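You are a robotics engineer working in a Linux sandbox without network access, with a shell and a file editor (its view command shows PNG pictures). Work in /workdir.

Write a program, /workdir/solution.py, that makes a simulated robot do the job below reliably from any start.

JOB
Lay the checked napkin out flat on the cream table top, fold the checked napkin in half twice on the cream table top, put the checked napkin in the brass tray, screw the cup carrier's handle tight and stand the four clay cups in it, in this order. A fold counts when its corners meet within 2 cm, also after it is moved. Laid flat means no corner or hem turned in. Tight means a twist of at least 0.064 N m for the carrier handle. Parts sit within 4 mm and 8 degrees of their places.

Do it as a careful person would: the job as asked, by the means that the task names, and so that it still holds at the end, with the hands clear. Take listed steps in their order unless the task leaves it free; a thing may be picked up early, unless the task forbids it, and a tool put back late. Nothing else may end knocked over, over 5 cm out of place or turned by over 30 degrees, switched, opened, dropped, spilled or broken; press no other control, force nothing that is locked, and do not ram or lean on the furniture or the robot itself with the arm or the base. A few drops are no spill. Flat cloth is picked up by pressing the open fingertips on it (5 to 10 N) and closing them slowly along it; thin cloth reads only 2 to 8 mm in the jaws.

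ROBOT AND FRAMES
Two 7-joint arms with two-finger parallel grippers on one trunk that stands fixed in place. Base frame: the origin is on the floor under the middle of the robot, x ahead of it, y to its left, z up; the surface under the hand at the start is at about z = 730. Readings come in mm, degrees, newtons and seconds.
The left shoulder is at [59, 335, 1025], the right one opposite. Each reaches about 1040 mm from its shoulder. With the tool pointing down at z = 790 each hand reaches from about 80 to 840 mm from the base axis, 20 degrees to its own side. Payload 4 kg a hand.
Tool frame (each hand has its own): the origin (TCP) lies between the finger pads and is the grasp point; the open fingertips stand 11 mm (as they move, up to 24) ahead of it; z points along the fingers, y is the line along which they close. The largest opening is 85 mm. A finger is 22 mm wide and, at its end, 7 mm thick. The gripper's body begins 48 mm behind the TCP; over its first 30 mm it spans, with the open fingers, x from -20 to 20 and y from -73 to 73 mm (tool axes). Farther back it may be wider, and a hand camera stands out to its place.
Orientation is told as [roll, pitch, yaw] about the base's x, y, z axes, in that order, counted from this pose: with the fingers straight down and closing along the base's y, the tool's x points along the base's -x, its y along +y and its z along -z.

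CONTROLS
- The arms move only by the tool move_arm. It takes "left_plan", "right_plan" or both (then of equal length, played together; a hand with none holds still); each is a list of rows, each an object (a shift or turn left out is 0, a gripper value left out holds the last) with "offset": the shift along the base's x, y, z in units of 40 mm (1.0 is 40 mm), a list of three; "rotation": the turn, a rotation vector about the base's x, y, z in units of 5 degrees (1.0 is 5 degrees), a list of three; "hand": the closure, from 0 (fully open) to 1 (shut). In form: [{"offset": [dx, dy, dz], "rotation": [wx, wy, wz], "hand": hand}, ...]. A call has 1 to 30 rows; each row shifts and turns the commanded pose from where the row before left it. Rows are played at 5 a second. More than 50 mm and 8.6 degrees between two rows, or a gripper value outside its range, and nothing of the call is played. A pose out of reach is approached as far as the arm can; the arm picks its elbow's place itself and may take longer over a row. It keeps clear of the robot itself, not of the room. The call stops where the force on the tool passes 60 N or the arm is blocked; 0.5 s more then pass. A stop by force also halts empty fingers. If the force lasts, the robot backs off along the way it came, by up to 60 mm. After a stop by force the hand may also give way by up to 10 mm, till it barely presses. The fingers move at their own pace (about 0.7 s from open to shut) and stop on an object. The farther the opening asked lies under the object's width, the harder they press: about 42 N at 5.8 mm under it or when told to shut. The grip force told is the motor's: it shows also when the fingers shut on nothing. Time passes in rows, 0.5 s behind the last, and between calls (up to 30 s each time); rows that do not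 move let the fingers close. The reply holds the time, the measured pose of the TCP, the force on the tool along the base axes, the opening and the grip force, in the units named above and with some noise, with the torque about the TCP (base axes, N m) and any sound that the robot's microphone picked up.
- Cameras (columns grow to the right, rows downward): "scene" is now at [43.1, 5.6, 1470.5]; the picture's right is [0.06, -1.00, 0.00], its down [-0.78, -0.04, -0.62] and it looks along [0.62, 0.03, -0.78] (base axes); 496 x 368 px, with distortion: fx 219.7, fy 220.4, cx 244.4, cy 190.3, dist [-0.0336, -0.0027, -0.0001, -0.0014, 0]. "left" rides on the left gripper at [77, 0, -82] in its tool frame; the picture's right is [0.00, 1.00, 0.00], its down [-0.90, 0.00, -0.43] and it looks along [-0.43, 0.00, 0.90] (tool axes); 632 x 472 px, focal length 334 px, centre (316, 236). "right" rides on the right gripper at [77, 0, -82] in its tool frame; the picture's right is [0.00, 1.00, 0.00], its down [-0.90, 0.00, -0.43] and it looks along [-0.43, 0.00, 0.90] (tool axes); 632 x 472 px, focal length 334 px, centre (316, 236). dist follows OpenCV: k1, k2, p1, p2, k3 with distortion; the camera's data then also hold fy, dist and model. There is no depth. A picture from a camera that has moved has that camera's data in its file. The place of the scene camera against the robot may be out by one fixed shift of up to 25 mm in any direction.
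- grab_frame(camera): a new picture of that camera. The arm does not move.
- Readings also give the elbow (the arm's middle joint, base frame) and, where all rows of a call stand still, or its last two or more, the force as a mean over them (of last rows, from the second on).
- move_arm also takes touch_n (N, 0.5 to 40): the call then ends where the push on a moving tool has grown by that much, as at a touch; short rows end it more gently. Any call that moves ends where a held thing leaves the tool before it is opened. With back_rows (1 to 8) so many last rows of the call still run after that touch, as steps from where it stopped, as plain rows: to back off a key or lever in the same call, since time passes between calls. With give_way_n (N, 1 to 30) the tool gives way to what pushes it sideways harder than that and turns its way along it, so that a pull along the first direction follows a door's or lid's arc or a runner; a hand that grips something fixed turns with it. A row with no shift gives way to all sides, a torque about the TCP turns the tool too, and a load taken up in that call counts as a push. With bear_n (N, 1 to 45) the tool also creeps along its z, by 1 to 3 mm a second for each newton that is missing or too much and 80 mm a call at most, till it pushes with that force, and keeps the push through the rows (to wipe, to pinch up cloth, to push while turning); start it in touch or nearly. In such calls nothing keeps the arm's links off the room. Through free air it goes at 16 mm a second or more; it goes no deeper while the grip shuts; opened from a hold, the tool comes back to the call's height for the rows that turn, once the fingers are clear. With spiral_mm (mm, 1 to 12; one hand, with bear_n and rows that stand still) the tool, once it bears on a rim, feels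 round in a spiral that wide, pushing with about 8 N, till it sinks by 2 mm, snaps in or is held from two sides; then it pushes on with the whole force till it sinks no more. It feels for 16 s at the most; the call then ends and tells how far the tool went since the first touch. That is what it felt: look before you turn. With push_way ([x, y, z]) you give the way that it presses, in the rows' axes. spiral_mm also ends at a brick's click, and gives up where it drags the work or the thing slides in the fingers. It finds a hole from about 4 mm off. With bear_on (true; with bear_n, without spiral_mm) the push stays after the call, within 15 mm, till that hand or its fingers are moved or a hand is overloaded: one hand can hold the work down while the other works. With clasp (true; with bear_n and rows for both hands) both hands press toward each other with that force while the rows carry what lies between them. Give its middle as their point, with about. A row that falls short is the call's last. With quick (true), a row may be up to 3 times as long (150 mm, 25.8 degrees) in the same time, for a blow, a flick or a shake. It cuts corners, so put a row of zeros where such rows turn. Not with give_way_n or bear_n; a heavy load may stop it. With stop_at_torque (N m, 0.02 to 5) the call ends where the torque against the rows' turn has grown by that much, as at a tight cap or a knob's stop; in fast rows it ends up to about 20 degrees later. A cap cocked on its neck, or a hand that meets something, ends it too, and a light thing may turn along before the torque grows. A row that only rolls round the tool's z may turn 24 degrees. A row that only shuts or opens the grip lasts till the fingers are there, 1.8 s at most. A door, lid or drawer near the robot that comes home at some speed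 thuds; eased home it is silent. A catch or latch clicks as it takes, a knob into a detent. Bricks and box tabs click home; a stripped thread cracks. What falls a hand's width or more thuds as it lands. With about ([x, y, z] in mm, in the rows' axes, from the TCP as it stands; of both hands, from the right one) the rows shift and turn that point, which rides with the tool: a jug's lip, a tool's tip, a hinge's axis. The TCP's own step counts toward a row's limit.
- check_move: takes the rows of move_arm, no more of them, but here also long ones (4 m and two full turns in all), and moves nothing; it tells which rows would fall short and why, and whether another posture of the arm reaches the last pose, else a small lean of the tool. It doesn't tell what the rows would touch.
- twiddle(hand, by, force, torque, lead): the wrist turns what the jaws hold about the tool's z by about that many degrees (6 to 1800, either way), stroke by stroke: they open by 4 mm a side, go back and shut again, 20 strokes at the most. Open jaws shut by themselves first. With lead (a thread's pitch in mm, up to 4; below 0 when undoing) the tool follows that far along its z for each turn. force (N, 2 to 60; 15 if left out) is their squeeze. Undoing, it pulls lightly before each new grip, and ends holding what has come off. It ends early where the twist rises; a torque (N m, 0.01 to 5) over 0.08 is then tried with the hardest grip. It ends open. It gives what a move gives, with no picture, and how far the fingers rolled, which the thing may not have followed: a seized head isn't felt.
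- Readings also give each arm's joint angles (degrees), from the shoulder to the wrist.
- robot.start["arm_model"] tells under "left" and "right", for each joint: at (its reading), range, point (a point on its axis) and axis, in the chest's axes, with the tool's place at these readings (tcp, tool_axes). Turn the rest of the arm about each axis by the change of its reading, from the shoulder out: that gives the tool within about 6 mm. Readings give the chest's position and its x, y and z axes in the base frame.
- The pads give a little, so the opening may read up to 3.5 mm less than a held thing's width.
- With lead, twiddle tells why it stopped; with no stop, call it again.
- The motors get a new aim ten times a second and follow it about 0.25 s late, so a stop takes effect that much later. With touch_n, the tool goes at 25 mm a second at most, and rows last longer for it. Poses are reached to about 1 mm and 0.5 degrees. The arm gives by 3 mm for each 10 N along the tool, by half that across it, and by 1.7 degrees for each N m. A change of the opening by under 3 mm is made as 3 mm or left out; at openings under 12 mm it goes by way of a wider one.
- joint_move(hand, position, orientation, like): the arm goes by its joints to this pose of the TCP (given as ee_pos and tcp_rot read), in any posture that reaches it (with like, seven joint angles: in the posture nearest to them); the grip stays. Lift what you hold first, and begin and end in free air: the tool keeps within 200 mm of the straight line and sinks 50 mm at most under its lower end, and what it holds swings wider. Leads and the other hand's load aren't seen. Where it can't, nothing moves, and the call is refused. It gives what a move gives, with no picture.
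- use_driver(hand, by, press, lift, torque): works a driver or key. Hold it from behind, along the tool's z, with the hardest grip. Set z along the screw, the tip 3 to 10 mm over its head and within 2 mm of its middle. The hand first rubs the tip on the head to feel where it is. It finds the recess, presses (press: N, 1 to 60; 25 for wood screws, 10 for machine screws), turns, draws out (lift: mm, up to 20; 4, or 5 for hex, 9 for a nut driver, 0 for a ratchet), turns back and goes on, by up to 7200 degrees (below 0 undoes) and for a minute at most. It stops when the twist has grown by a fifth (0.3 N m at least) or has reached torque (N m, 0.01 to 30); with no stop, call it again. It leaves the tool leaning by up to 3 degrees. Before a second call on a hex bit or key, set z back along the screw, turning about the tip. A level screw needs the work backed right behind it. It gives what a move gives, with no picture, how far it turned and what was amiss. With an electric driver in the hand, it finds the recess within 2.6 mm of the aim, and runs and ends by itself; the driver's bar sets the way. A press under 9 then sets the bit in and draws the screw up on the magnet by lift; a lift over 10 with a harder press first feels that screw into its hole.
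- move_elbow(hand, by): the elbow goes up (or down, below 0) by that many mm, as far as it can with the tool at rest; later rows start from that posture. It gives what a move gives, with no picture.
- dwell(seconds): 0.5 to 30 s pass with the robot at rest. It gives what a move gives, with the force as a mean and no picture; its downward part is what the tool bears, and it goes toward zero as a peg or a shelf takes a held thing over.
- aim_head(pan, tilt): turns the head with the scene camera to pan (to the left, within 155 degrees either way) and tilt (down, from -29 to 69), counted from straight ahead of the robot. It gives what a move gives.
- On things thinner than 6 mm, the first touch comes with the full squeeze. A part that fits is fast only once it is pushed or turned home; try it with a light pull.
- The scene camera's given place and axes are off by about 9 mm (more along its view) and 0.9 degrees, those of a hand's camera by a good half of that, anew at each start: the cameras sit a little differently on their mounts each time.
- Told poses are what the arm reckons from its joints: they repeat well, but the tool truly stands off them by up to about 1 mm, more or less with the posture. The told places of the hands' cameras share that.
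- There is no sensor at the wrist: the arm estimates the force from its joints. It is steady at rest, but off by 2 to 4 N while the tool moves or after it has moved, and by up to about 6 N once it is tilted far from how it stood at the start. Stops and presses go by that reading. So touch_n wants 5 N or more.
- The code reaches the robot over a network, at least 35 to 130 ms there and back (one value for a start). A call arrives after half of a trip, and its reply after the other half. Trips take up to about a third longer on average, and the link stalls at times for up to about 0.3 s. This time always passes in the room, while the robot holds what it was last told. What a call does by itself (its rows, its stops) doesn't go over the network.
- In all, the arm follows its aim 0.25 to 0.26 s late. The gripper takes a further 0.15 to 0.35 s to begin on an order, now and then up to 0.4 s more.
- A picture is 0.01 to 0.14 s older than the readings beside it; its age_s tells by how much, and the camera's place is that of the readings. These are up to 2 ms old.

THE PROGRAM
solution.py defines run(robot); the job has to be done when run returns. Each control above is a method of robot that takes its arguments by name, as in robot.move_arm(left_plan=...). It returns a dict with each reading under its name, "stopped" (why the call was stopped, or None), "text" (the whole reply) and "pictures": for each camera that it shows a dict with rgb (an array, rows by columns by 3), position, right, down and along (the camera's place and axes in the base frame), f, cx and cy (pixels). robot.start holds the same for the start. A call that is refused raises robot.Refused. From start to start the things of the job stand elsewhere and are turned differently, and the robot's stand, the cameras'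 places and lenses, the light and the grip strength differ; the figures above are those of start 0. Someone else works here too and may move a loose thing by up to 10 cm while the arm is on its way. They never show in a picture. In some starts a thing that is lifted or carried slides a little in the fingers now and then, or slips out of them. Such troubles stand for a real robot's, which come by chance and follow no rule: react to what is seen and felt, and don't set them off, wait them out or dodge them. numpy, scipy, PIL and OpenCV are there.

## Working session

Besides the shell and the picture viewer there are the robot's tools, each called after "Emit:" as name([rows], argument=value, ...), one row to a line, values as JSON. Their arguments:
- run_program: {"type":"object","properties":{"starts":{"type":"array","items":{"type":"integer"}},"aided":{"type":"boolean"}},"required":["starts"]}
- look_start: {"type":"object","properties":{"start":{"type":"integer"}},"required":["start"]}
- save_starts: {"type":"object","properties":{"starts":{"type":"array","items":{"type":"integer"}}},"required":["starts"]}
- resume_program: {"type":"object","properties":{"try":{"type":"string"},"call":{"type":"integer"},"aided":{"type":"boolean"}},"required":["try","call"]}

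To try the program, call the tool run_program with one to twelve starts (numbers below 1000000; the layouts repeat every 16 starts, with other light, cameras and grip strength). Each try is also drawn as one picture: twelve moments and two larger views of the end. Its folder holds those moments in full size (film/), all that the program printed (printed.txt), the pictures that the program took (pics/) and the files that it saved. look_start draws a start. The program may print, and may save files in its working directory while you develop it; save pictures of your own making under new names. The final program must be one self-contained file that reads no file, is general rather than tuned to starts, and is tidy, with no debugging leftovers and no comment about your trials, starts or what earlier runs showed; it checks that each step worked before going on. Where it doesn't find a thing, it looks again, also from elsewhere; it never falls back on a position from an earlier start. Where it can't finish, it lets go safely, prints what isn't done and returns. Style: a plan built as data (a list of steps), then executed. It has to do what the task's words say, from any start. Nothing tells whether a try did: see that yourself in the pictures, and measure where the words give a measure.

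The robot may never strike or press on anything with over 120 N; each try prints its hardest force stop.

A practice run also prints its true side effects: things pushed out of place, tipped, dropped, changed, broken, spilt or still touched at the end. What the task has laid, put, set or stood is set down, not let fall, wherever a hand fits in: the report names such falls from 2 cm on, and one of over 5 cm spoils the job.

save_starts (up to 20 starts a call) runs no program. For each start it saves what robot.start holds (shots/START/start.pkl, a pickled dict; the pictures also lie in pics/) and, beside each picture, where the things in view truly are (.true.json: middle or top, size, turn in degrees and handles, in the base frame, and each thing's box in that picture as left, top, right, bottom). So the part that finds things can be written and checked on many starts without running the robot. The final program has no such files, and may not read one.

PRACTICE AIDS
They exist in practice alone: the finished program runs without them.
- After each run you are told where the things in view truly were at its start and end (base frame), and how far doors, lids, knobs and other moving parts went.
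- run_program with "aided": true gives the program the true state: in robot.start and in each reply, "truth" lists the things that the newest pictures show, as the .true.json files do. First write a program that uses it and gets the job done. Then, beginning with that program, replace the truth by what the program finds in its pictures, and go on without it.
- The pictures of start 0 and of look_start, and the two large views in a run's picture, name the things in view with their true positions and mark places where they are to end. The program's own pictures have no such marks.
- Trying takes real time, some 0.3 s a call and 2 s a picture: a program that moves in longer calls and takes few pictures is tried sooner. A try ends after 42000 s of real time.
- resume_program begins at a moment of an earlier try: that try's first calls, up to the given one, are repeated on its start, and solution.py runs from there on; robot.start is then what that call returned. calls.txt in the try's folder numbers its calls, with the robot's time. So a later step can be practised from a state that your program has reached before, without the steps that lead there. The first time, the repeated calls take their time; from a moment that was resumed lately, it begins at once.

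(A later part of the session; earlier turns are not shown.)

```bash
cd /workdir; cat src/job.py src/cell.py src/header.txt src/devjob.py src/devrun.py; cat tools/build.py; cat solution.py
```

```text
from carrier import *
from cloth import *

# --- The job ---


def let_go(cell):
    """Sets down what is still held, opens the hands and lifts them off the table."""
    rig = cell.rig
    if cell.table is None:
        return
    for side in (LEFT, RIGHT):
        with suppress(Trouble):
            if has_cloth(rig, side) and not cell.folded_away:
                put_down(cell, side)
            pose = rig.pose(side)
            if rig.reading[f"{side}_grasp_force"] > 3 and rig.width(side) > MOST_CLOTH:
                rig.move(Leg({side: pose.but(tip=at_height(pose.tip, TABLE_Z))}, speed=25), touch_n=5)
    with suppress(Trouble):
        free = {side: rig.pose(side).but(width=min(max(rig.width(side) + 12, 28), OPEN)) for side in (LEFT, RIGHT)}
        rig.move(Leg(free), Leg(free, rows=3), Leg({side: reachable(side, pose.but(
            tip=at_height(pose.tip, max(pose.tip[2], CLEAR_Z + 50)))) for side, pose in free.items()}))
    for side in (LEFT, RIGHT):
        if abs(rig.reading[f"{side}_joint angles"][2]) > 50 or rig.reading[f"{side}_joint angles"][5] < 0:
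            with suppress(Trouble):
                rig.swing(side, cell.resting(side))


def clear_hands(cell):
    cell.travel({side: cell.resting(side) for side in (LEFT, RIGHT)})


@dataclass(frozen=True)
class Step:
    """The action raises Trouble unless it finds its aim reached. After that, `resume` tells
    with which action to go on; without one, the same action is tried again."""
    aim: str
    action: callable
    tries: int = 4
    resume: callable = None


PLAN = [
    Step("find how the hand cameras sit", calibrate),
    Step("find the table and the things on it", survey),
    Step("make room for the napkin", park_tray),
    Step("lay the napkin out flat", lay_flat, 3),
    Step("fold the napkin in half", fold_first, 4, napkin_needs),
    Step("fold the napkin in half again", fold_second, 4, napkin_needs),
    Step("draw the tray up", fetch_tray),
    Step("put the napkin in the tray", put_in_tray, 4, napkin_needs),
    Step("slide the tray back to its place", return_tray),
    Step("make room round the carrier", draw_carrier),
    Step("stand the handle on the carrier's stud", set_handle, 6),
    Step("screw the handle tight", tighten, 4, lambda cell: set_handle),
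    Step("stand the four cups in the carrier", stand_cups, 10),
    Step("take the hands clear", clear_hands),
]


def execute(cell, plan):
    actions = [step.action for step in plan]
    failures, index, resume = [0] * len(plan), 0, None
    while index < len(plan):
        try:
            index, resume = actions.index(resume(cell)) if resume else index, None
            plan[index].action(cell)
            index += 1
        except (Trouble, ValueError, cv2.error) as trouble:
            print(f"Could not {plan[index].aim}: {trouble}.")
            let_go(cell)
            failures[index] += 1
            resume = plan[index].resume
            if failures[index] == plan[index].tries:
                print("Not done: " + "; ".join(step.aim for step in plan[index:-1]) + ".")
                return
    print("The job is done.")


def run(robot):
    execute(Cell(Rig(robot)), PLAN)
from find import *

# --- The table and what stands on it ---
CLEAR_Z = 915.0                             # fingertips this high pass over everything
WALL_ROOM = 150.0                           # this far from the wall at the table's left edge, a hand turns freely
BACK_ZONE = np.array([95.0, -10.0])         # a leaflet leans back behind this point (from the table's middle)
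BACK_SLOPE = 54.0
GLANCES = np.array([[0, 0, 0], [-60, 50, 30], [40, -70, 50], [-40, -110, 20], [30, 120, 40]], float)


def column(foot, radius, height):
    """Points on an upright cylinder."""
    return (foot + radius * circle(24) + np.linspace(0, height, 9)[:, None, None] * UP).reshape(-1, 3)


def rim(middle, yaw, side, height):
    """Points on the upper edges and the lower corners of a square thing."""
    corners = rectangle(at_height(middle, TABLE_Z + height), yaw, side, side)
    return np.vstack([np.linspace(corners, np.roll(corners, 1, axis=0), 25).reshape(-1, 3), corners - height * UP])


class Cell:
    """What is known of the table, and the ways to find out more and to move over it."""

    def __init__(self, rig):
        self.rig = rig
        self.mounts, self.tints = {}, {}
        self.table = self.tray = self.tray_home = self.carrier = self.handle = self.napkin = None
        self.cups = []
        self.folds, self.folded_away = 0, False
        self.last_look = None

    def at(self, x, y, height=0.0):
        """A point counted from the table's middle."""
        return self.table + [x, y, height]

    def wall(self):
        return self.table[1] + TABLE_HALF[1]

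    def look(self, side):
        picture = self.rig.call("grab_frame", camera=side)["pictures"][side]
        self.last_look = Look(picture, self.mounts[side], self.rig.pose(side), self.rig.width(side), self.tints.get(side))
        self.tints[side] = self.last_look.table_tint
        return self.last_look

    def search(self, what, finder, side, target, height, others=None):
        """Looks down on the target, then from elsewhere, till the finder finds its thing."""
        for glance in GLANCES:
            spot = at_height(target + glance, target[2])
            spot[1] = min(spot[1], self.wall() - 105) if side == LEFT else spot[1]
            self.travel({side: looking(side, spot, height + glance[2]), **(others or {})})
            found = finder(self.look(side))
            if found is not None:
                return found
        raise Trouble(f"{what} cannot be found")

    def resting(self, side):
        """Where a hand waits, out of the other's way and view."""
        return reachable(side, Pose(self.at(-170, 260 if side == LEFT else -300, 290), 180, width=OPEN))

    def travel(self, goals, over=CLEAR_Z):
        """Takes the hands to their goals, crossing the table no lower than `over` and away from the wall."""
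        def raised(poses, limit=np.inf):
            tips = {side: np.clip(pose.tip, [-np.inf, -np.inf, over], [np.inf, limit, np.inf]) for side, pose in poses.items()}
            return Leg({side: pose if (tips[side] == pose.tip).all() else reachable(side, pose.but(tip=tips[side]))
                        for side, pose in poses.items()}, rows=0)

        now = {side: self.rig.pose(side) for side in goals}
        turning = LEFT in goals and abs(wrap(goals[LEFT].yaw - now[LEFT].yaw)) > 15
        limit = self.wall() - WALL_ROOM if turning else np.inf
        self.rig.reach(raised(now), raised(now, limit), raised(goals, limit), raised(goals), Leg(goals))

    def things(self, but=None):
        """The points of each thing that stands about, but for the one at `but`."""
        upright = [(cup, CUP_RADIUS, CUP_HEIGHT) for cup in self.cups] + [(self.handle, HANDLE_RADIUS, HANDLE_HEIGHT)]
        return [rim(*self.carrier, 2 * CARRIER_HALF, CARRIER_TOP), rim(*self.tray, TRAY_SIDE, TRAY_RIM)] + [
            column(*thing) for thing in upright if thing[0] is not None and (but is None or apart(thing[0], but) > 20)]

    def clearance(self, pose, width, but=None):
        """How near the hand comes to the wall, the leaflet, the things and, behind its fingers, the table."""
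        blocks = hand_corners(pose, width) - self.table
        x, y, z = blocks.reshape(-1, 3).T
        slope = np.radians(BACK_SLOPE)
        leaflet = np.maximum(BACK_ZONE[1] - y, z * np.cos(slope) - (x - BACK_ZONE[0]) * np.sin(slope))
        return min(hand_distance(pose, width, np.vstack(self.things(but))), leaflet.min(),
                   TABLE_HALF[1] - y.max(), blocks[2:, :, 2].min())

    def note_standing(self, look):
        """Takes over what the look shows of the carrier, its handle and the cups; True if all are known."""
        self.carrier = find_carrier(look, self.table) or self.carrier
        handle = find_handle(look, self.table)
        self.handle = self.handle if handle is None else handle
        self.note_cups(look, find_cups(look, self.table))
        return True if self.carrier and self.handle is not None and len(self.cups) == 4 else None

    def note_cups(self, look, cups):
        """Keeps the cups known before, unless the look shows that they are gone."""
        self.cups = (cups + [old for old in self.cups if all(apart(old, cup) > 45 for cup in cups)
                             and not shows_table(look, old + CUP_HEIGHT * UP, CUP_RADIUS - 8)])[:4]


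def calibrate(cell):
    """Finds how the hand cameras sit on their mounts."""
    rig = cell.rig
    for side in (LEFT, RIGHT):
        mount = find_mount(rig.robot.start["pictures"][side], rig.pose(side))
        cell.mounts[side] = np.zeros(6) if mount is None else mount


def survey(cell):
    """Finds the table and the things that stand on it."""
    right, left = np.array([470.0, -280.0, TABLE_Z]), np.array([560.0, 300.0, TABLE_Z])
    for side, target in ((LEFT, left), (RIGHT, right)):
        if cell.rig.swing(side, looking(side, target, 470)):
            raise Trouble(f"the {side} arm was stopped on its way to look")
    cell.table = cell.search("the table", find_table, RIGHT, right, 470)
    cell.search("the carrier with its handle and cups", cell.note_standing, LEFT, cell.at(-60, 270), 500,
                {RIGHT: looking(RIGHT, cell.at(-70, -250), 470)})


def slide_tray(cell, near, goal):
    """Takes the tray, which is near that point, by its near rim and slides it to the goal (middle and yaw)."""
    def grip(place, height, width=None):
        middle, yaw = place
        return {RIGHT: reachable(RIGHT, Pose(at_height(middle - (TRAY_SIDE / 2 - 1.5) * heading(yaw), TABLE_Z + height),
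                                             yaw + 90, width=width), heading(yaw))}

    rig = cell.rig
    cell.tray = cell.search("the tray", lambda look: find_tray(look, cell.table), RIGHT, near, 470)
    before, (place, yaw) = cell.last_look, goal(cell.tray)
    if apart(cell.tray[0], place) < 12 and abs(cell.tray[1] - yaw) < 4:
        return
    cell.travel(grip(cell.tray, 70, 36))
    if has_moved("brass", before, cell.look(RIGHT), grip(cell.tray, TRAY_RIM)[RIGHT].tip):
        raise Trouble("the tray has been moved")
    rig.reach(Leg(grip(cell.tray, 10), speed=150), Leg(grip(cell.tray, 10, SHUT)))
    if not 1 < rig.width(RIGHT) < 8:
        raise Trouble("the tray's rim is not in the jaws")
    rig.reach(Leg(grip((place, yaw), 10), speed=160), Leg(grip((place, yaw), 10)), Leg(grip((place, yaw), 10, 30)),
              Leg(grip((place, yaw), 70)))
    cell.tray = (place, yaw)


def park_tray(cell):
    """Makes room for the napkin."""
    def back_corner(tray):
        cell.tray_home = cell.tray_home or tray
        return cell.at(192, -345), 0.0

    slide_tray(cell, cell.tray[0] if cell.tray else cell.at(-70, -250), back_corner)


def return_tray(cell):
    slide_tray(cell, cell.tray[0], lambda tray: cell.tray_home)
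"""Folds the napkin into the tray, screws the carrier's handle on and stands the four cups in the carrier.

All places come from the hand cameras. The napkin is laid flat hem by hem with both hands, and folded by
lifting its middle line and laying it down with both halves trailing. PLAN, at the end, lists the steps.
"""
from contextlib import suppress
from dataclasses import dataclass, replace
from itertools import permutations, product

import cv2
import numpy as np
from scipy.ndimage import gaussian_filter1d, minimum_filter1d
from scipy.optimize import least_squares, linear_sum_assignment
from scipy.spatial.transform import Rotation
"""Runs the plan with logging (aided)."""
from devcar import *
import job
TOP=[0,3]
def nap_after(n,c,*a,**k):
    d=c.rig; t=d.truth.get('checked napkin',[None])[0]; save(c)
    o=f"[{d.n}] nap {n.spread:.2f} s{r0(side_lengths(n.quadrangle()))} b{r0(n.blunt())}"
    if n.spread>.85: q=[x.tip for x in n.four_corners()]; o+=f" tips {apart(q[0],q[2]):.0f}/{apart(q[1],q[3]):.0f}"
    if t:
        k=np.array(t['own_corners']); D=lambda i,j:round(np.linalg.norm(k[i]-k[j])); g=sorted(D(i,j) for i,j in combinations(range(4),2))
        if g[-1]<70: o+=f" | GAP {g[-1]} {[[i]+r0(k[i]-[*k.mean(0)[:2],730]) for i in np.argsort(k[:,2]).tolist()]}"
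        elif g[1]<40:
            f=sorted(range(4),key=lambda i:-k[i,1]); up=lambda p:sorted(p,key=lambda i:i in TOP); a,b=up(f[:2]),up(f[2:])
            o+=f" | top-bot left{a}{r0(k[a[1]]-k[a[0]])} right{b}{r0(k[b[1]]-k[b[0]])} len {D(a[0],b[0])}/{D(a[1],b[1])}"
        elif t['lies_open']>.9: o+=f" | {t['lies_open']} diag {D(0,2)}/{D(1,3)} {r0(k-c.table)}"; TOP[:]=np.argsort(k[:,0])[2:].tolist()
        else: o+=f" | {t['lies_open']}"
    log(o)
import devrun
devrun.NAP=nap_after
def ts(look,point,way,band=12.0):
    v=find.to_stripe(look,point,way,band)
    if band in (2,3,9): log(f'   band{band} {v:.1f}',)
    return v
cloth.to_stripe=ts
def fc(look,table,way):
    p=find.free_corner(look,table,way); log('   free',r0(p-table),'true',r0(RIG[0].corners()-table) if way[1]<0 else ''); return p
def sc(rig,by,f=cloth.spread_corners):
    if by>10: rig.pic(LEFT); rig.pic(RIGHT); log('   down',r0(rig.corners()-[0,0,730]),r0(rig.pose(LEFT).tip),r0(rig.pose(RIGHT).tip))
    f(rig,by)
cloth.spread_corners=sc
cloth.free_corner=fc; RIG=[]
def logged(f):
    def g(c):
        f(c); save(c); log(f"[{c.rig.n}] t={c.rig.reading['time_s']:.0f} rt={time.time()-c.rig.t0:.0f} done {f.__name__}") if f.__name__ in LOUD else None
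    return g
LOUD={'survey','lay_flat','fold_first','fold_second','put_in_tray','set_handle','tighten','stand_cups'}
def go(c,first='calibrate',last='clear_hands',skip=()):
    RIG[:]=[c.rig]
    names=[s.action.__name__ for s in job.PLAN]
    plan=[replace(s,tries=1 if s.action.__name__=='lay_flat' else min(s.tries,2) if 'fold' in s.aim else s.tries) for s in job.PLAN[:names.index(last)+1] if s.action.__name__ not in skip]
    job.lay_flat.__defaults__=(6,)
    W={s.action:logged(s.action) for s in plan}; begun=[False]
    def gate(f):
        def g(c):
            begun[0]|=f.__name__==first
            if begun[0]: W[f](c)
        return g
    G={f:gate(f) for f in W}
    job.execute(c,[replace(s,action=G[s.action],resume=s.resume and (lambda c,r=s.resume:G[r(c)])) for s in plan])
    log('elbow room',round(c.wall()-c.rig.maxelbow))
"""Development wrapper: runs steps with logging; keeps the cell's state for resumed tries."""
import sys, traceback, copy, glob
from dev2 import *
import find, cell as cellmod, cloth
from cloth import *
def r0(a): return np.round(np.array(a,float)).astype(int).tolist()
def log(*a): print(*[str(x).replace(', ',',') for x in a],flush=True)
def wrapf(mod,name,after=None,before=None):
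    f=getattr(mod,name)
    def g(*a,**k):
        if before: before(*a,**k)
        try: r=f(*a,**k)
        except Trouble:
            if after and getattr(after,'always',0): after(None,*a,**k)
            raise
        if after: after(r,*a,**k)
        return r
    setattr(mod,name,g)
def save(c):
    st={k:v for k,v in c.__dict__.items() if k not in('rig',)}
    pickle.dump({k:v for k,v in st.items() if k not in('last_look','napkin')},open('state.pkl','wb')); pickle.dump((c.mounts,c.rig.truth),open('mounts.pkl','wb'))
    os.makedirs('states',exist_ok=True); pickle.dump({k:v for k,v in st.items() if k not in('last_look','napkin')},open(f'states/{c.rig.n:03d}.pkl','wb'))
def nap_after(n,c,*a,**k):
    d=c.rig; t=d.truth.get('checked napkin',[None])[0]; save(c)
    log(f"[{d.n}] t={d.reading['time_s']:.0f} rt={time.time()-d.t0:.0f} nap {n.spread:.2f} sides{r0(side_lengths(n.quadrangle()))} blunt{r0(n.blunt())}",
        f"box{r0(side_lengths(n.box())[:2])}",t and f"| {t['lies_open']} {r0(np.array(t['own_corners'])-c.table)} gaps{sorted(r0([np.linalg.norm(np.subtract(a,b)) for a,b in combinations(t['own_corners'],2)]))}")
def pinch_after(r,c,poses,*a,**k):
    d=c.rig
    if r and k.get('aim'): log('   aim',*[f"{s[0]}{np.round(r[s].tip-poses[s].tip,1)[:2].tolist()} at{np.round(d.pose(s).tip-r[s].tip,1).tolist()}" for s in r])
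    pass; log('   pinch',*[f"{s[0]}{r0(p.tip[:2]-c.table[:2])} y{p.yaw%360:.0f} l{np.linalg.norm(p.lean):.0f} " for s,p in poses.items()],*d.grips[-4:]); d.grips=[]
pinch_after.always=1
NAP=nap_after
wrapf(cloth,'see_napkin',lambda *a,**k:NAP(*a,**k)); wrapf(cloth,'pinch',pinch_after)
def lay_after(r,c,poses,lead): log('   laid',lead,round(apart(c.rig.pose(LEFT).tip,c.rig.pose(RIGHT).tip)-14),f'rt{time.time()-c.rig.t0:.0f}')
wrapf(cloth,'lay_hem',lay_after)
def start(robot,state=None):
    c=Cell(DevRig(robot))
    if state: c.__dict__.update(pickle.load(open('/workdir/runs/'+state,'rb')))
    return c
def steps(c,*fs):
    for f in fs:
        try: f(c)
        except Trouble as e: log('TROUBLE in',f.__name__,e); return False
        except Exception: traceback.print_exc(file=sys.stdout); return False
        save(c); log(f"[{c.rig.n}] t={c.rig.reading['time_s']:.0f} rt={time.time()-c.rig.t0:.0f} done {f.__name__}")
    return True
"""Concatenates the modules into one self-contained file."""
import re,sys
MODS=['motion','sight','find','cell','cloth','carrier','job']
DOC=open('/workdir/src/header.txt').read()
body=[]
for m in MODS:
    s=open(f'/workdir/src/{m}.py').read()
    body.append(re.sub(r'^(from \S+ import .*|import .*)\n','',s,flags=re.M).strip('\n'))
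out=DOC+'\n'+'\n\n\n'.join(body)+'\n'
path=sys.argv[1] if len(sys.argv)>1 else '/workdir/solution.py'
open(path,'w').write(out); compile(out,path,'exec')
names=re.findall(r'^(?:def|class) (\w+)',out,re.M); assert len(names)==len(set(names)),[n for n in names if names.count(n)>1]
print(path,len(out.split('\n')),'lines')
import sys; sys.path.insert(0,'/workdir/src')
from exp7 import *
def run(robot):
    c=start(robot,'047_start1/states/040.pkl'); RIG[:]=[c.rig]
    if steps(c,lay_flat,fold_first,fold_second):
        q=c.napkin.four_corners()[2]; end=at_height([c.table[0]-20,lane(c)],730)
        corner_carry(c,q.tip,q.inward,end,0)
        corner_carry(c,end+22*heading(0),heading(180),end,0)
```

```bash
cd /workdir; cat src/motion.py; diff src/cloth_old.txt src/cloth.py | grep '^<' | cut -c3-
```

```text
from contextlib import suppress
from dataclasses import dataclass, replace
from itertools import combinations, permutations, product

import numpy as np
from scipy.spatial.transform import Rotation

# --- Robot geometry (mm, degrees) ---
LEFT, RIGHT = "left", "right"
SHOULDER = {LEFT: np.array([60.0, 335.0, 1025.0]), RIGHT: np.array([60.0, -335.0, 1025.0])}
UPPER_ARM, FOREARM, WRIST_TO_TIP = 421.0, 314.4, 333.0
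TCP_TO_TIP = 23.5                       # with the jaws nearly shut
CAMERA = np.array([77.0, 0.0, -105.5])  # from the fingertips, tool axes
TOOL_DOWN = np.diag([-1.0, 1.0, -1.0])
UP = np.array([0.0, 0.0, 1.0])
OPEN, SHUT = 85.0, 0.0
ROWS_PER_S, ROWS_PER_CALL = 5.0, 30


class Trouble(Exception):
    """A step did not work out."""


def unit(v):
    v = np.asarray(v, float)
    return v / max(np.linalg.norm(v), 1e-9)


def heading(degrees):
    """Level unit vector with that azimuth."""
    return np.array([np.cos(np.radians(degrees)), np.sin(np.radians(degrees)), 0.0])


def azimuth(v):
    return float(np.degrees(np.arctan2(v[1], v[0])))


def wrap(degrees, period=360.0):
    return (degrees + period / 2) % period - period / 2


def at_height(p, z):
    return np.array([p[0], p[1], z], float)


def apart(p, q):
    """Level distance of two points."""
    return float(np.hypot(p[0] - q[0], p[1] - q[1]))


def closure(width):
    return float(np.interp(width, [0, 9.5, 16.8, 33.8, 42.3, 85.1], [1, 0.9, 0.8, 0.6, 0.5, 0]))


@dataclass(frozen=True)
class Pose:
    """A hand's place: the point between the shut fingertips, the yaw, and the lean
    (a level vector in degrees, toward where the fingers point). The jaws close across
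    the yaw's heading; the hand camera sits on the side opposite to that heading."""
    tip: np.ndarray
    yaw: float
    lean: np.ndarray = (0.0, 0.0, 0.0)
    width: float = None

    def axes(self):
        tilt = Rotation.from_rotvec([self.lean[1], -self.lean[0], 0], degrees=True)
        return (tilt * Rotation.from_euler("z", self.yaw, degrees=True)).as_matrix() @ TOOL_DOWN

    def tcp(self):
        return np.asarray(self.tip, float) - TCP_TO_TIP * self.axes()[:, 2]

    def but(self, **changes):
        return replace(self, **changes)

    def shifted(self, by):
        return replace(self, tip=np.asarray(self.tip, float) + by)


def hand_blocks(width):
    """The hand as blocks, from the fingers up, each given by its eight corners from the fingertips (tool axes)."""
    half, end = width / 2, np.interp(width, [35, 60, OPEN], [0, -4, -12])
    finger = [((-11, 11), (half, half + 11), (end - 38, end)),
              ((-14, 14), (half, half + 24), (end - 62, end - 30)),
              ((-19, 19), (half / 2, 63 + width / 8), (-115, end - 60))]
    spans = [(x, sign * np.array(y), z) for x, y, z in finger for sign in (1, -1)]
    body = [((-x, x), (-y, y), (-380, -101)) for x, y in ((39, 17), (30, 30), (17, 41))]
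    spans += [((-20, 20), (-30, 30), (-115, -71)), *body, ((-44, 44), (-44, 44), (-380, -170)),
              ((-58, -33), (-17, 17), (-145, -101)), ((62, 100), (-14, 14), (-135, -97))]
    return np.array([list(product(*span)) for span in spans], float)


def hand_corners(pose, width):
    return hand_blocks(width) @ pose.axes().T + pose.tip


def hand_distance(pose, width, points):
    """How near the hand comes to the points."""
    blocks = hand_blocks(width)
    local = ((points - pose.tip) @ pose.axes())[:, None]
    return float(np.linalg.norm(np.clip(local, blocks.min(1), blocks.max(1)) - local, axis=2).min())


def hands_apart(poses):
    """How near two hands, with their jaws half open, come to each other."""
    corners = hand_corners(poses[RIGHT], OPEN / 2)
    return hand_distance(poses[LEFT], OPEN / 2, np.linspace(corners[:, ::2], corners[:, 1::2], 8).reshape(-1, 3))


def arm_azimuth(side, pose):
    """Azimuth of the wrist from its shoulder."""
    return azimuth(pose.tip - WRIST_TO_TIP * pose.axes()[:, 2] - SHOULDER[side])


def posture(side, pose):
    """Rough joint angles for the pose with the elbow straight up; None if out of reach or if the wrist would flip."""
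    along = pose.axes()[:, 2]
    arm = pose.tip - WRIST_TO_TIP * along - SHOULDER[side]
    span = np.linalg.norm(arm)
    if not 250 < span < 714:
        return None
    bend = np.degrees(np.arccos((span ** 2 - UPPER_ARM ** 2 - FOREARM ** 2) / (2 * UPPER_ARM * FOREARM)))
    lift = np.degrees(np.arccos(arm[2] / span) - np.arcsin(FOREARM * np.sin(np.radians(bend)) / span))
    slope = np.radians(lift + bend)
    forearm = np.sin(slope) * heading(azimuth(arm)) + np.cos(slope) * UP
    cock = np.degrees(np.arccos(forearm @ along))
    if cock > 108 or np.arctan2(along @ heading(azimuth(arm)), along[2]) % (2 * np.pi) < slope + 0.2:
        return None
    mirror = -1 if side == LEFT else 1
    roll = wrap(pose.yaw - azimuth(arm) - 180)
    return [float(q) for q in (mirror * azimuth(arm), lift, 0, bend, 0, cock, mirror * roll)]


def reachable(side, pose, toward=None):
    """The pose, leaning outward or inward (or along `toward`) as much as the reach asks for."""
    way = heading(azimuth(pose.tip - SHOULDER[side])) if toward is None else toward
    for extra in sorted(np.arange(-45, 46, 1.5), key=abs):
        leaning = pose.but(lean=np.asarray(pose.lean) + extra * way)
        if posture(side, leaning):
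            return leaning
    raise Trouble(f"{np.round(pose.tip).tolist()} is out of the {side} hand's reach")


@dataclass
class Leg:
    """One straight stretch for one hand or both."""
    goals: dict
    speed: float = 240.0
    rows: int = 1


class Rig:
    """Moves the arms and keeps the newest readings."""

    def __init__(self, robot):
        self.robot = robot
        self.reading = robot.start

    def call(self, control, **arguments):
        try:
            reply = getattr(self.robot, control)(**arguments)
        except self.robot.Refused as refusal:
            raise Trouble(f"{control} was refused: {refusal}") from refusal
        if "left_ee_pos" in reply:
            self.reading = reply
        return reply

    def width(self, side):
        return self.reading[f"{side}_width"]

    def pose(self, side):
        """The measured pose, its yaw counted through the last joint's range."""
        turn = Rotation.from_euler("xyz", self.reading[f"{side}_tcp_rot"], degrees=True)
        along = turn.apply(-UP)
        lean = unit(at_height(along, 0)) * np.degrees(np.arccos(np.clip(-along[2], -1, 1)))
        upright = Rotation.from_rotvec([-lean[1], lean[0], 0], degrees=True) * turn
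        pose = Pose(np.array(self.reading[f"{side}_ee_pos"]) + TCP_TO_TIP * along,
                    azimuth(upright.apply([1, 0, 0])), lean)
        roll = self.reading[f"{side}_joint angles"][6] * (-1 if side == LEFT else 1)
        wound = arm_azimuth(side, pose) + 180 + roll
        return pose.but(yaw=wound + wrap(pose.yaw - wound))

    def rows(self, legs):
        """The rows of move_arm that lead through these legs."""
        now = {side: self.pose(side) for leg in legs for side in leg.goals}
        plans = {side: [] for side in now}
        widths = {side: self.width(side) for side in now}
        for leg in legs:
            goals, count = dict(now), leg.rows
            for side, goal in leg.goals.items():
                middle = arm_azimuth(side, goal) + 180
                goal = goals[side] = goal.but(yaw=middle + wrap(goal.yaw - middle))
                tilt = np.linalg.norm(np.subtract(goal.lean, now[side].lean))
                way = np.linalg.norm(goal.tip - now[side].tip) + TCP_TO_TIP * np.radians(tilt)
                roll = abs(goal.yaw - now[side].yaw)
                slant = np.radians(max(np.linalg.norm(goal.lean), np.linalg.norm(now[side].lean)))
                turn = np.sqrt(roll ** 2 + tilt ** 2 + 2 * roll * tilt * np.sin(slant / 2))
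                count = max(count, way * ROWS_PER_S / leg.speed, turn / 8.4)
            count = int(np.ceil(count))
            for side, start in now.items():
                goal, last = goals[side], start
                for share in np.arange(1, count + 1) / count:
                    here = Pose(start.tip + share * (goal.tip - start.tip),
                                start.yaw + share * (goal.yaw - start.yaw),
                                start.lean + share * np.subtract(goal.lean, start.lean))
                    turn = Rotation.from_matrix(here.axes() @ last.axes().T).as_rotvec(degrees=True)
                    row = {"offset": ((here.tcp() - last.tcp()) / 40).tolist(),
                           "rotation": (turn / 5).tolist()}
                    if goal.width is not None:
                        row["hand"] = closure(widths[side] + share * (goal.width - widths[side]))
                    plans[side].append(row)
                    last = here
                if goal.width is not None:
                    widths[side] = goal.width
                now[side] = last
        return plans

    def move(self, *legs, **options):
        """Plays the legs; returns why the arms were stopped, or None."""
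        plans = self.rows(legs)
        for first in range(0, len(next(iter(plans.values()))), ROWS_PER_CALL):
            part = {f"{side}_plan": rows[first:first + ROWS_PER_CALL] for side, rows in plans.items()}
            stopped = self.call("move_arm", **part, **options)["stopped"]
            if stopped:
                return stopped
        return None

    def reach(self, *legs):
        """Plays the legs, which have to go through to their end."""
        stopped = self.move(*legs)
        if stopped:
            raise Trouble(f"the arm was stopped: {stopped}")
        for side, goal in legs[-1].goals.items():
            if np.linalg.norm(self.pose(side).tip - goal.tip) > 12:
                raise Trouble(f"the {side} hand fell short of {np.round(goal.tip).tolist()}")

    def swing(self, side, pose):
        """Takes a free hand to the pose by its joints, ending with the elbow up."""
        turn = Rotation.from_matrix(pose.axes() @ TOOL_DOWN).as_euler("xyz", degrees=True)
        return self.call("joint_move", hand=side, position=pose.tcp().tolist(),
                         orientation=turn.tolist(), like=posture(side, pose))["stopped"]


def looking(side, target, height, yaw=180.0):
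    """The pose with the camera that high over the target and the fingers out of the way."""
    for tilt in range(13, 45, 3):
        pose = Pose(np.zeros(3), yaw, -tilt * heading(yaw), OPEN)
        sight = pose.axes() @ [-np.sin(np.radians(13)), 0, np.cos(np.radians(13))]
        pose = pose.but(tip=np.asarray(target) - height * sight - pose.axes() @ CAMERA)
        if posture(side, pose):
            return pose
    return reachable(side, pose)
PRESS_CREEP = 1.5       # a hand that presses on the table gives way outward
    """Two hands on one cloth: how far apart they are, and their yaws counted from the line right to left."""
        return {side: reachable(side, Pose(middle + sign * self.span / 2 * heading(line), line + yaw, width=width))
                for side, sign, yaw in zip((LEFT, RIGHT), (1, -1), self.yaws)}
def press_on(cell, poses, force, height=3.0, aim=None):
    """Presses these hands' fingertips on the napkin, if it still lies where it was seen last. If there is
    an aim, each hand first looks from close by, and aim(side, look) tells where its fingertips go."""
    def over(mm):
        return {side: pose.but(tip=at_height(pose.tip, TABLE_Z + mm)) for side, pose in poses.items()}
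    rig, before = cell.rig, cell.last_look
    cell.travel({side: reachable(side, pose) for side, pose in over(60).items()})
        if has_moved("red", before, cell.look(side), over(1)[side].tip):
            poses = {**poses, side: poses[side].but(tip=aim(side, cell.last_look))}
    rig.reach(Leg(over(20), speed=140), Leg(over(height), speed=140))
    rig.call("move_arm", bear_n=force, **both([{}] * 4))
    cell.rig.call("move_arm", **both([{"hand": 1.0}]))
    firm_up(cell.rig)
    if not holds(cell.rig):
        raise Trouble("the napkin is not in both hands")
def firm_up(rig):
    """Jaws that stopped on the cloth before it gave way hold it weakly, so they ease off and shut again."""
        f"{side}_plan": [{}, {}, {"offset": [0, sign * 7 / 40, 0], "hand": closure(CORNER_OPENING)}, {}, {}]
            opening = FOLD_OPENING
def drape(cell, yaws, end, lead, line, hang, drag, nudge):
    """Lifts the pinched line of the cloth till both sides hang, and lays it at the end with them trailing."""
    rig = cell.rig
    hold = Hold(apart(left, right) - 1, yaws)
    rig.reach(Leg(hold.poses(at_height((left + right) / 2, TABLE_Z + 160), azimuth(left - right)), speed=200))
    points = [(hang + drag, hang + 30, 240), (hang + drag, hang, 100), (0.75 * hang, 0.72 * hang, 200), (45, 30, 200), (0, 7, 110)]
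    rig.reach(*hold.path(end, lead, points, line), Leg(hold.poses(end + 7 * UP, line, 22), rows=2),
              Leg(hold.poses(end + 7 * UP, line), rows=2), *hold.path(end, lead, [(-nudge, 8, 50), (-nudge - 3, 60, 240)], line))
def pinch_middle(cell, yaws, allowances, insets):
    """Pinches the line that halves the cloth between its near and far edge: left and right by the allowances
    beyond it, and by the insets inside the edges."""
        index, outward = (0, across) if side == LEFT else (1, -across)
        edge, along = find_edge(look, ends[index], outward)
        middle = to_stripe(look, stripe - 15 * outward, ahead, 9)
        if cell.folds and side == RIGHT:
            middle = (to_stripe(look, stripe - 28 * outward, ahead, 9) + to_stripe(look, stripe - 5 * outward, along, 3)) / 2
        return edge + (middle + allowances[index] - PRESS_CREEP) * ahead - insets[index] * outward
    corners = cell.napkin.quadrangle()
    hold = Hold(apart(*ends) + 2 * 17 - sum(insets), yaws)
    pinch(cell, hold.poses((ends[0] + ends[1] + (insets[1] - insets[0]) * across) / 2, azimuth(across), FOLD_OPENING), aim=aim)
    sides = side_lengths(napkin.box())[:2] - np.array([2 / folds, 1]) * NAPKIN_SIDE / 2
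    """Lifts the middle line, turns it to point ahead and lays the doubled napkin toward the left,
    with a narrow margin of the lower layer left bare."""
    pinch_middle(cell, (180, 180), (8.4, 9.2), (9, 9))
    end = at_height([cell.table[0] - 123, lane(cell) + 105], TABLE_Z)
    drape(cell, (180, 180), end, heading(90), 0, 165, 70, 18)
    check_fold(cell, 1, end - [0, 83, 0], 490)
    """Lifts the strip's middle, by the crease and by both layers' hems, and lays it down away from the robot."""
    pinch_middle(cell, (180, 0), (0, 0.5), (9, 16))
    drape(cell, (180, 0), end, heading(0), 90, 165, 70, 0)
    """Carries the folded napkin by its crease."""
    across = unit(left - right)
    hold, line = Hold(apart(left, right) - 28, (180, 0)), azimuth(across)
    poses = hold.poses((left + right) / 2 + across + 4 * heading(line + 90), line, 30)
    pinch(cell, {side: reachable(side, pose.but(lean=16 * heading(line + 90)), heading(line))
                 for side, pose in poses.items()}, 6)
    drape(cell, hold.yaws, middle + 70 * heading(yaw) + TRAY_FLOOR * UP, heading(yaw), yaw + 90, 160, 70, 10)
```

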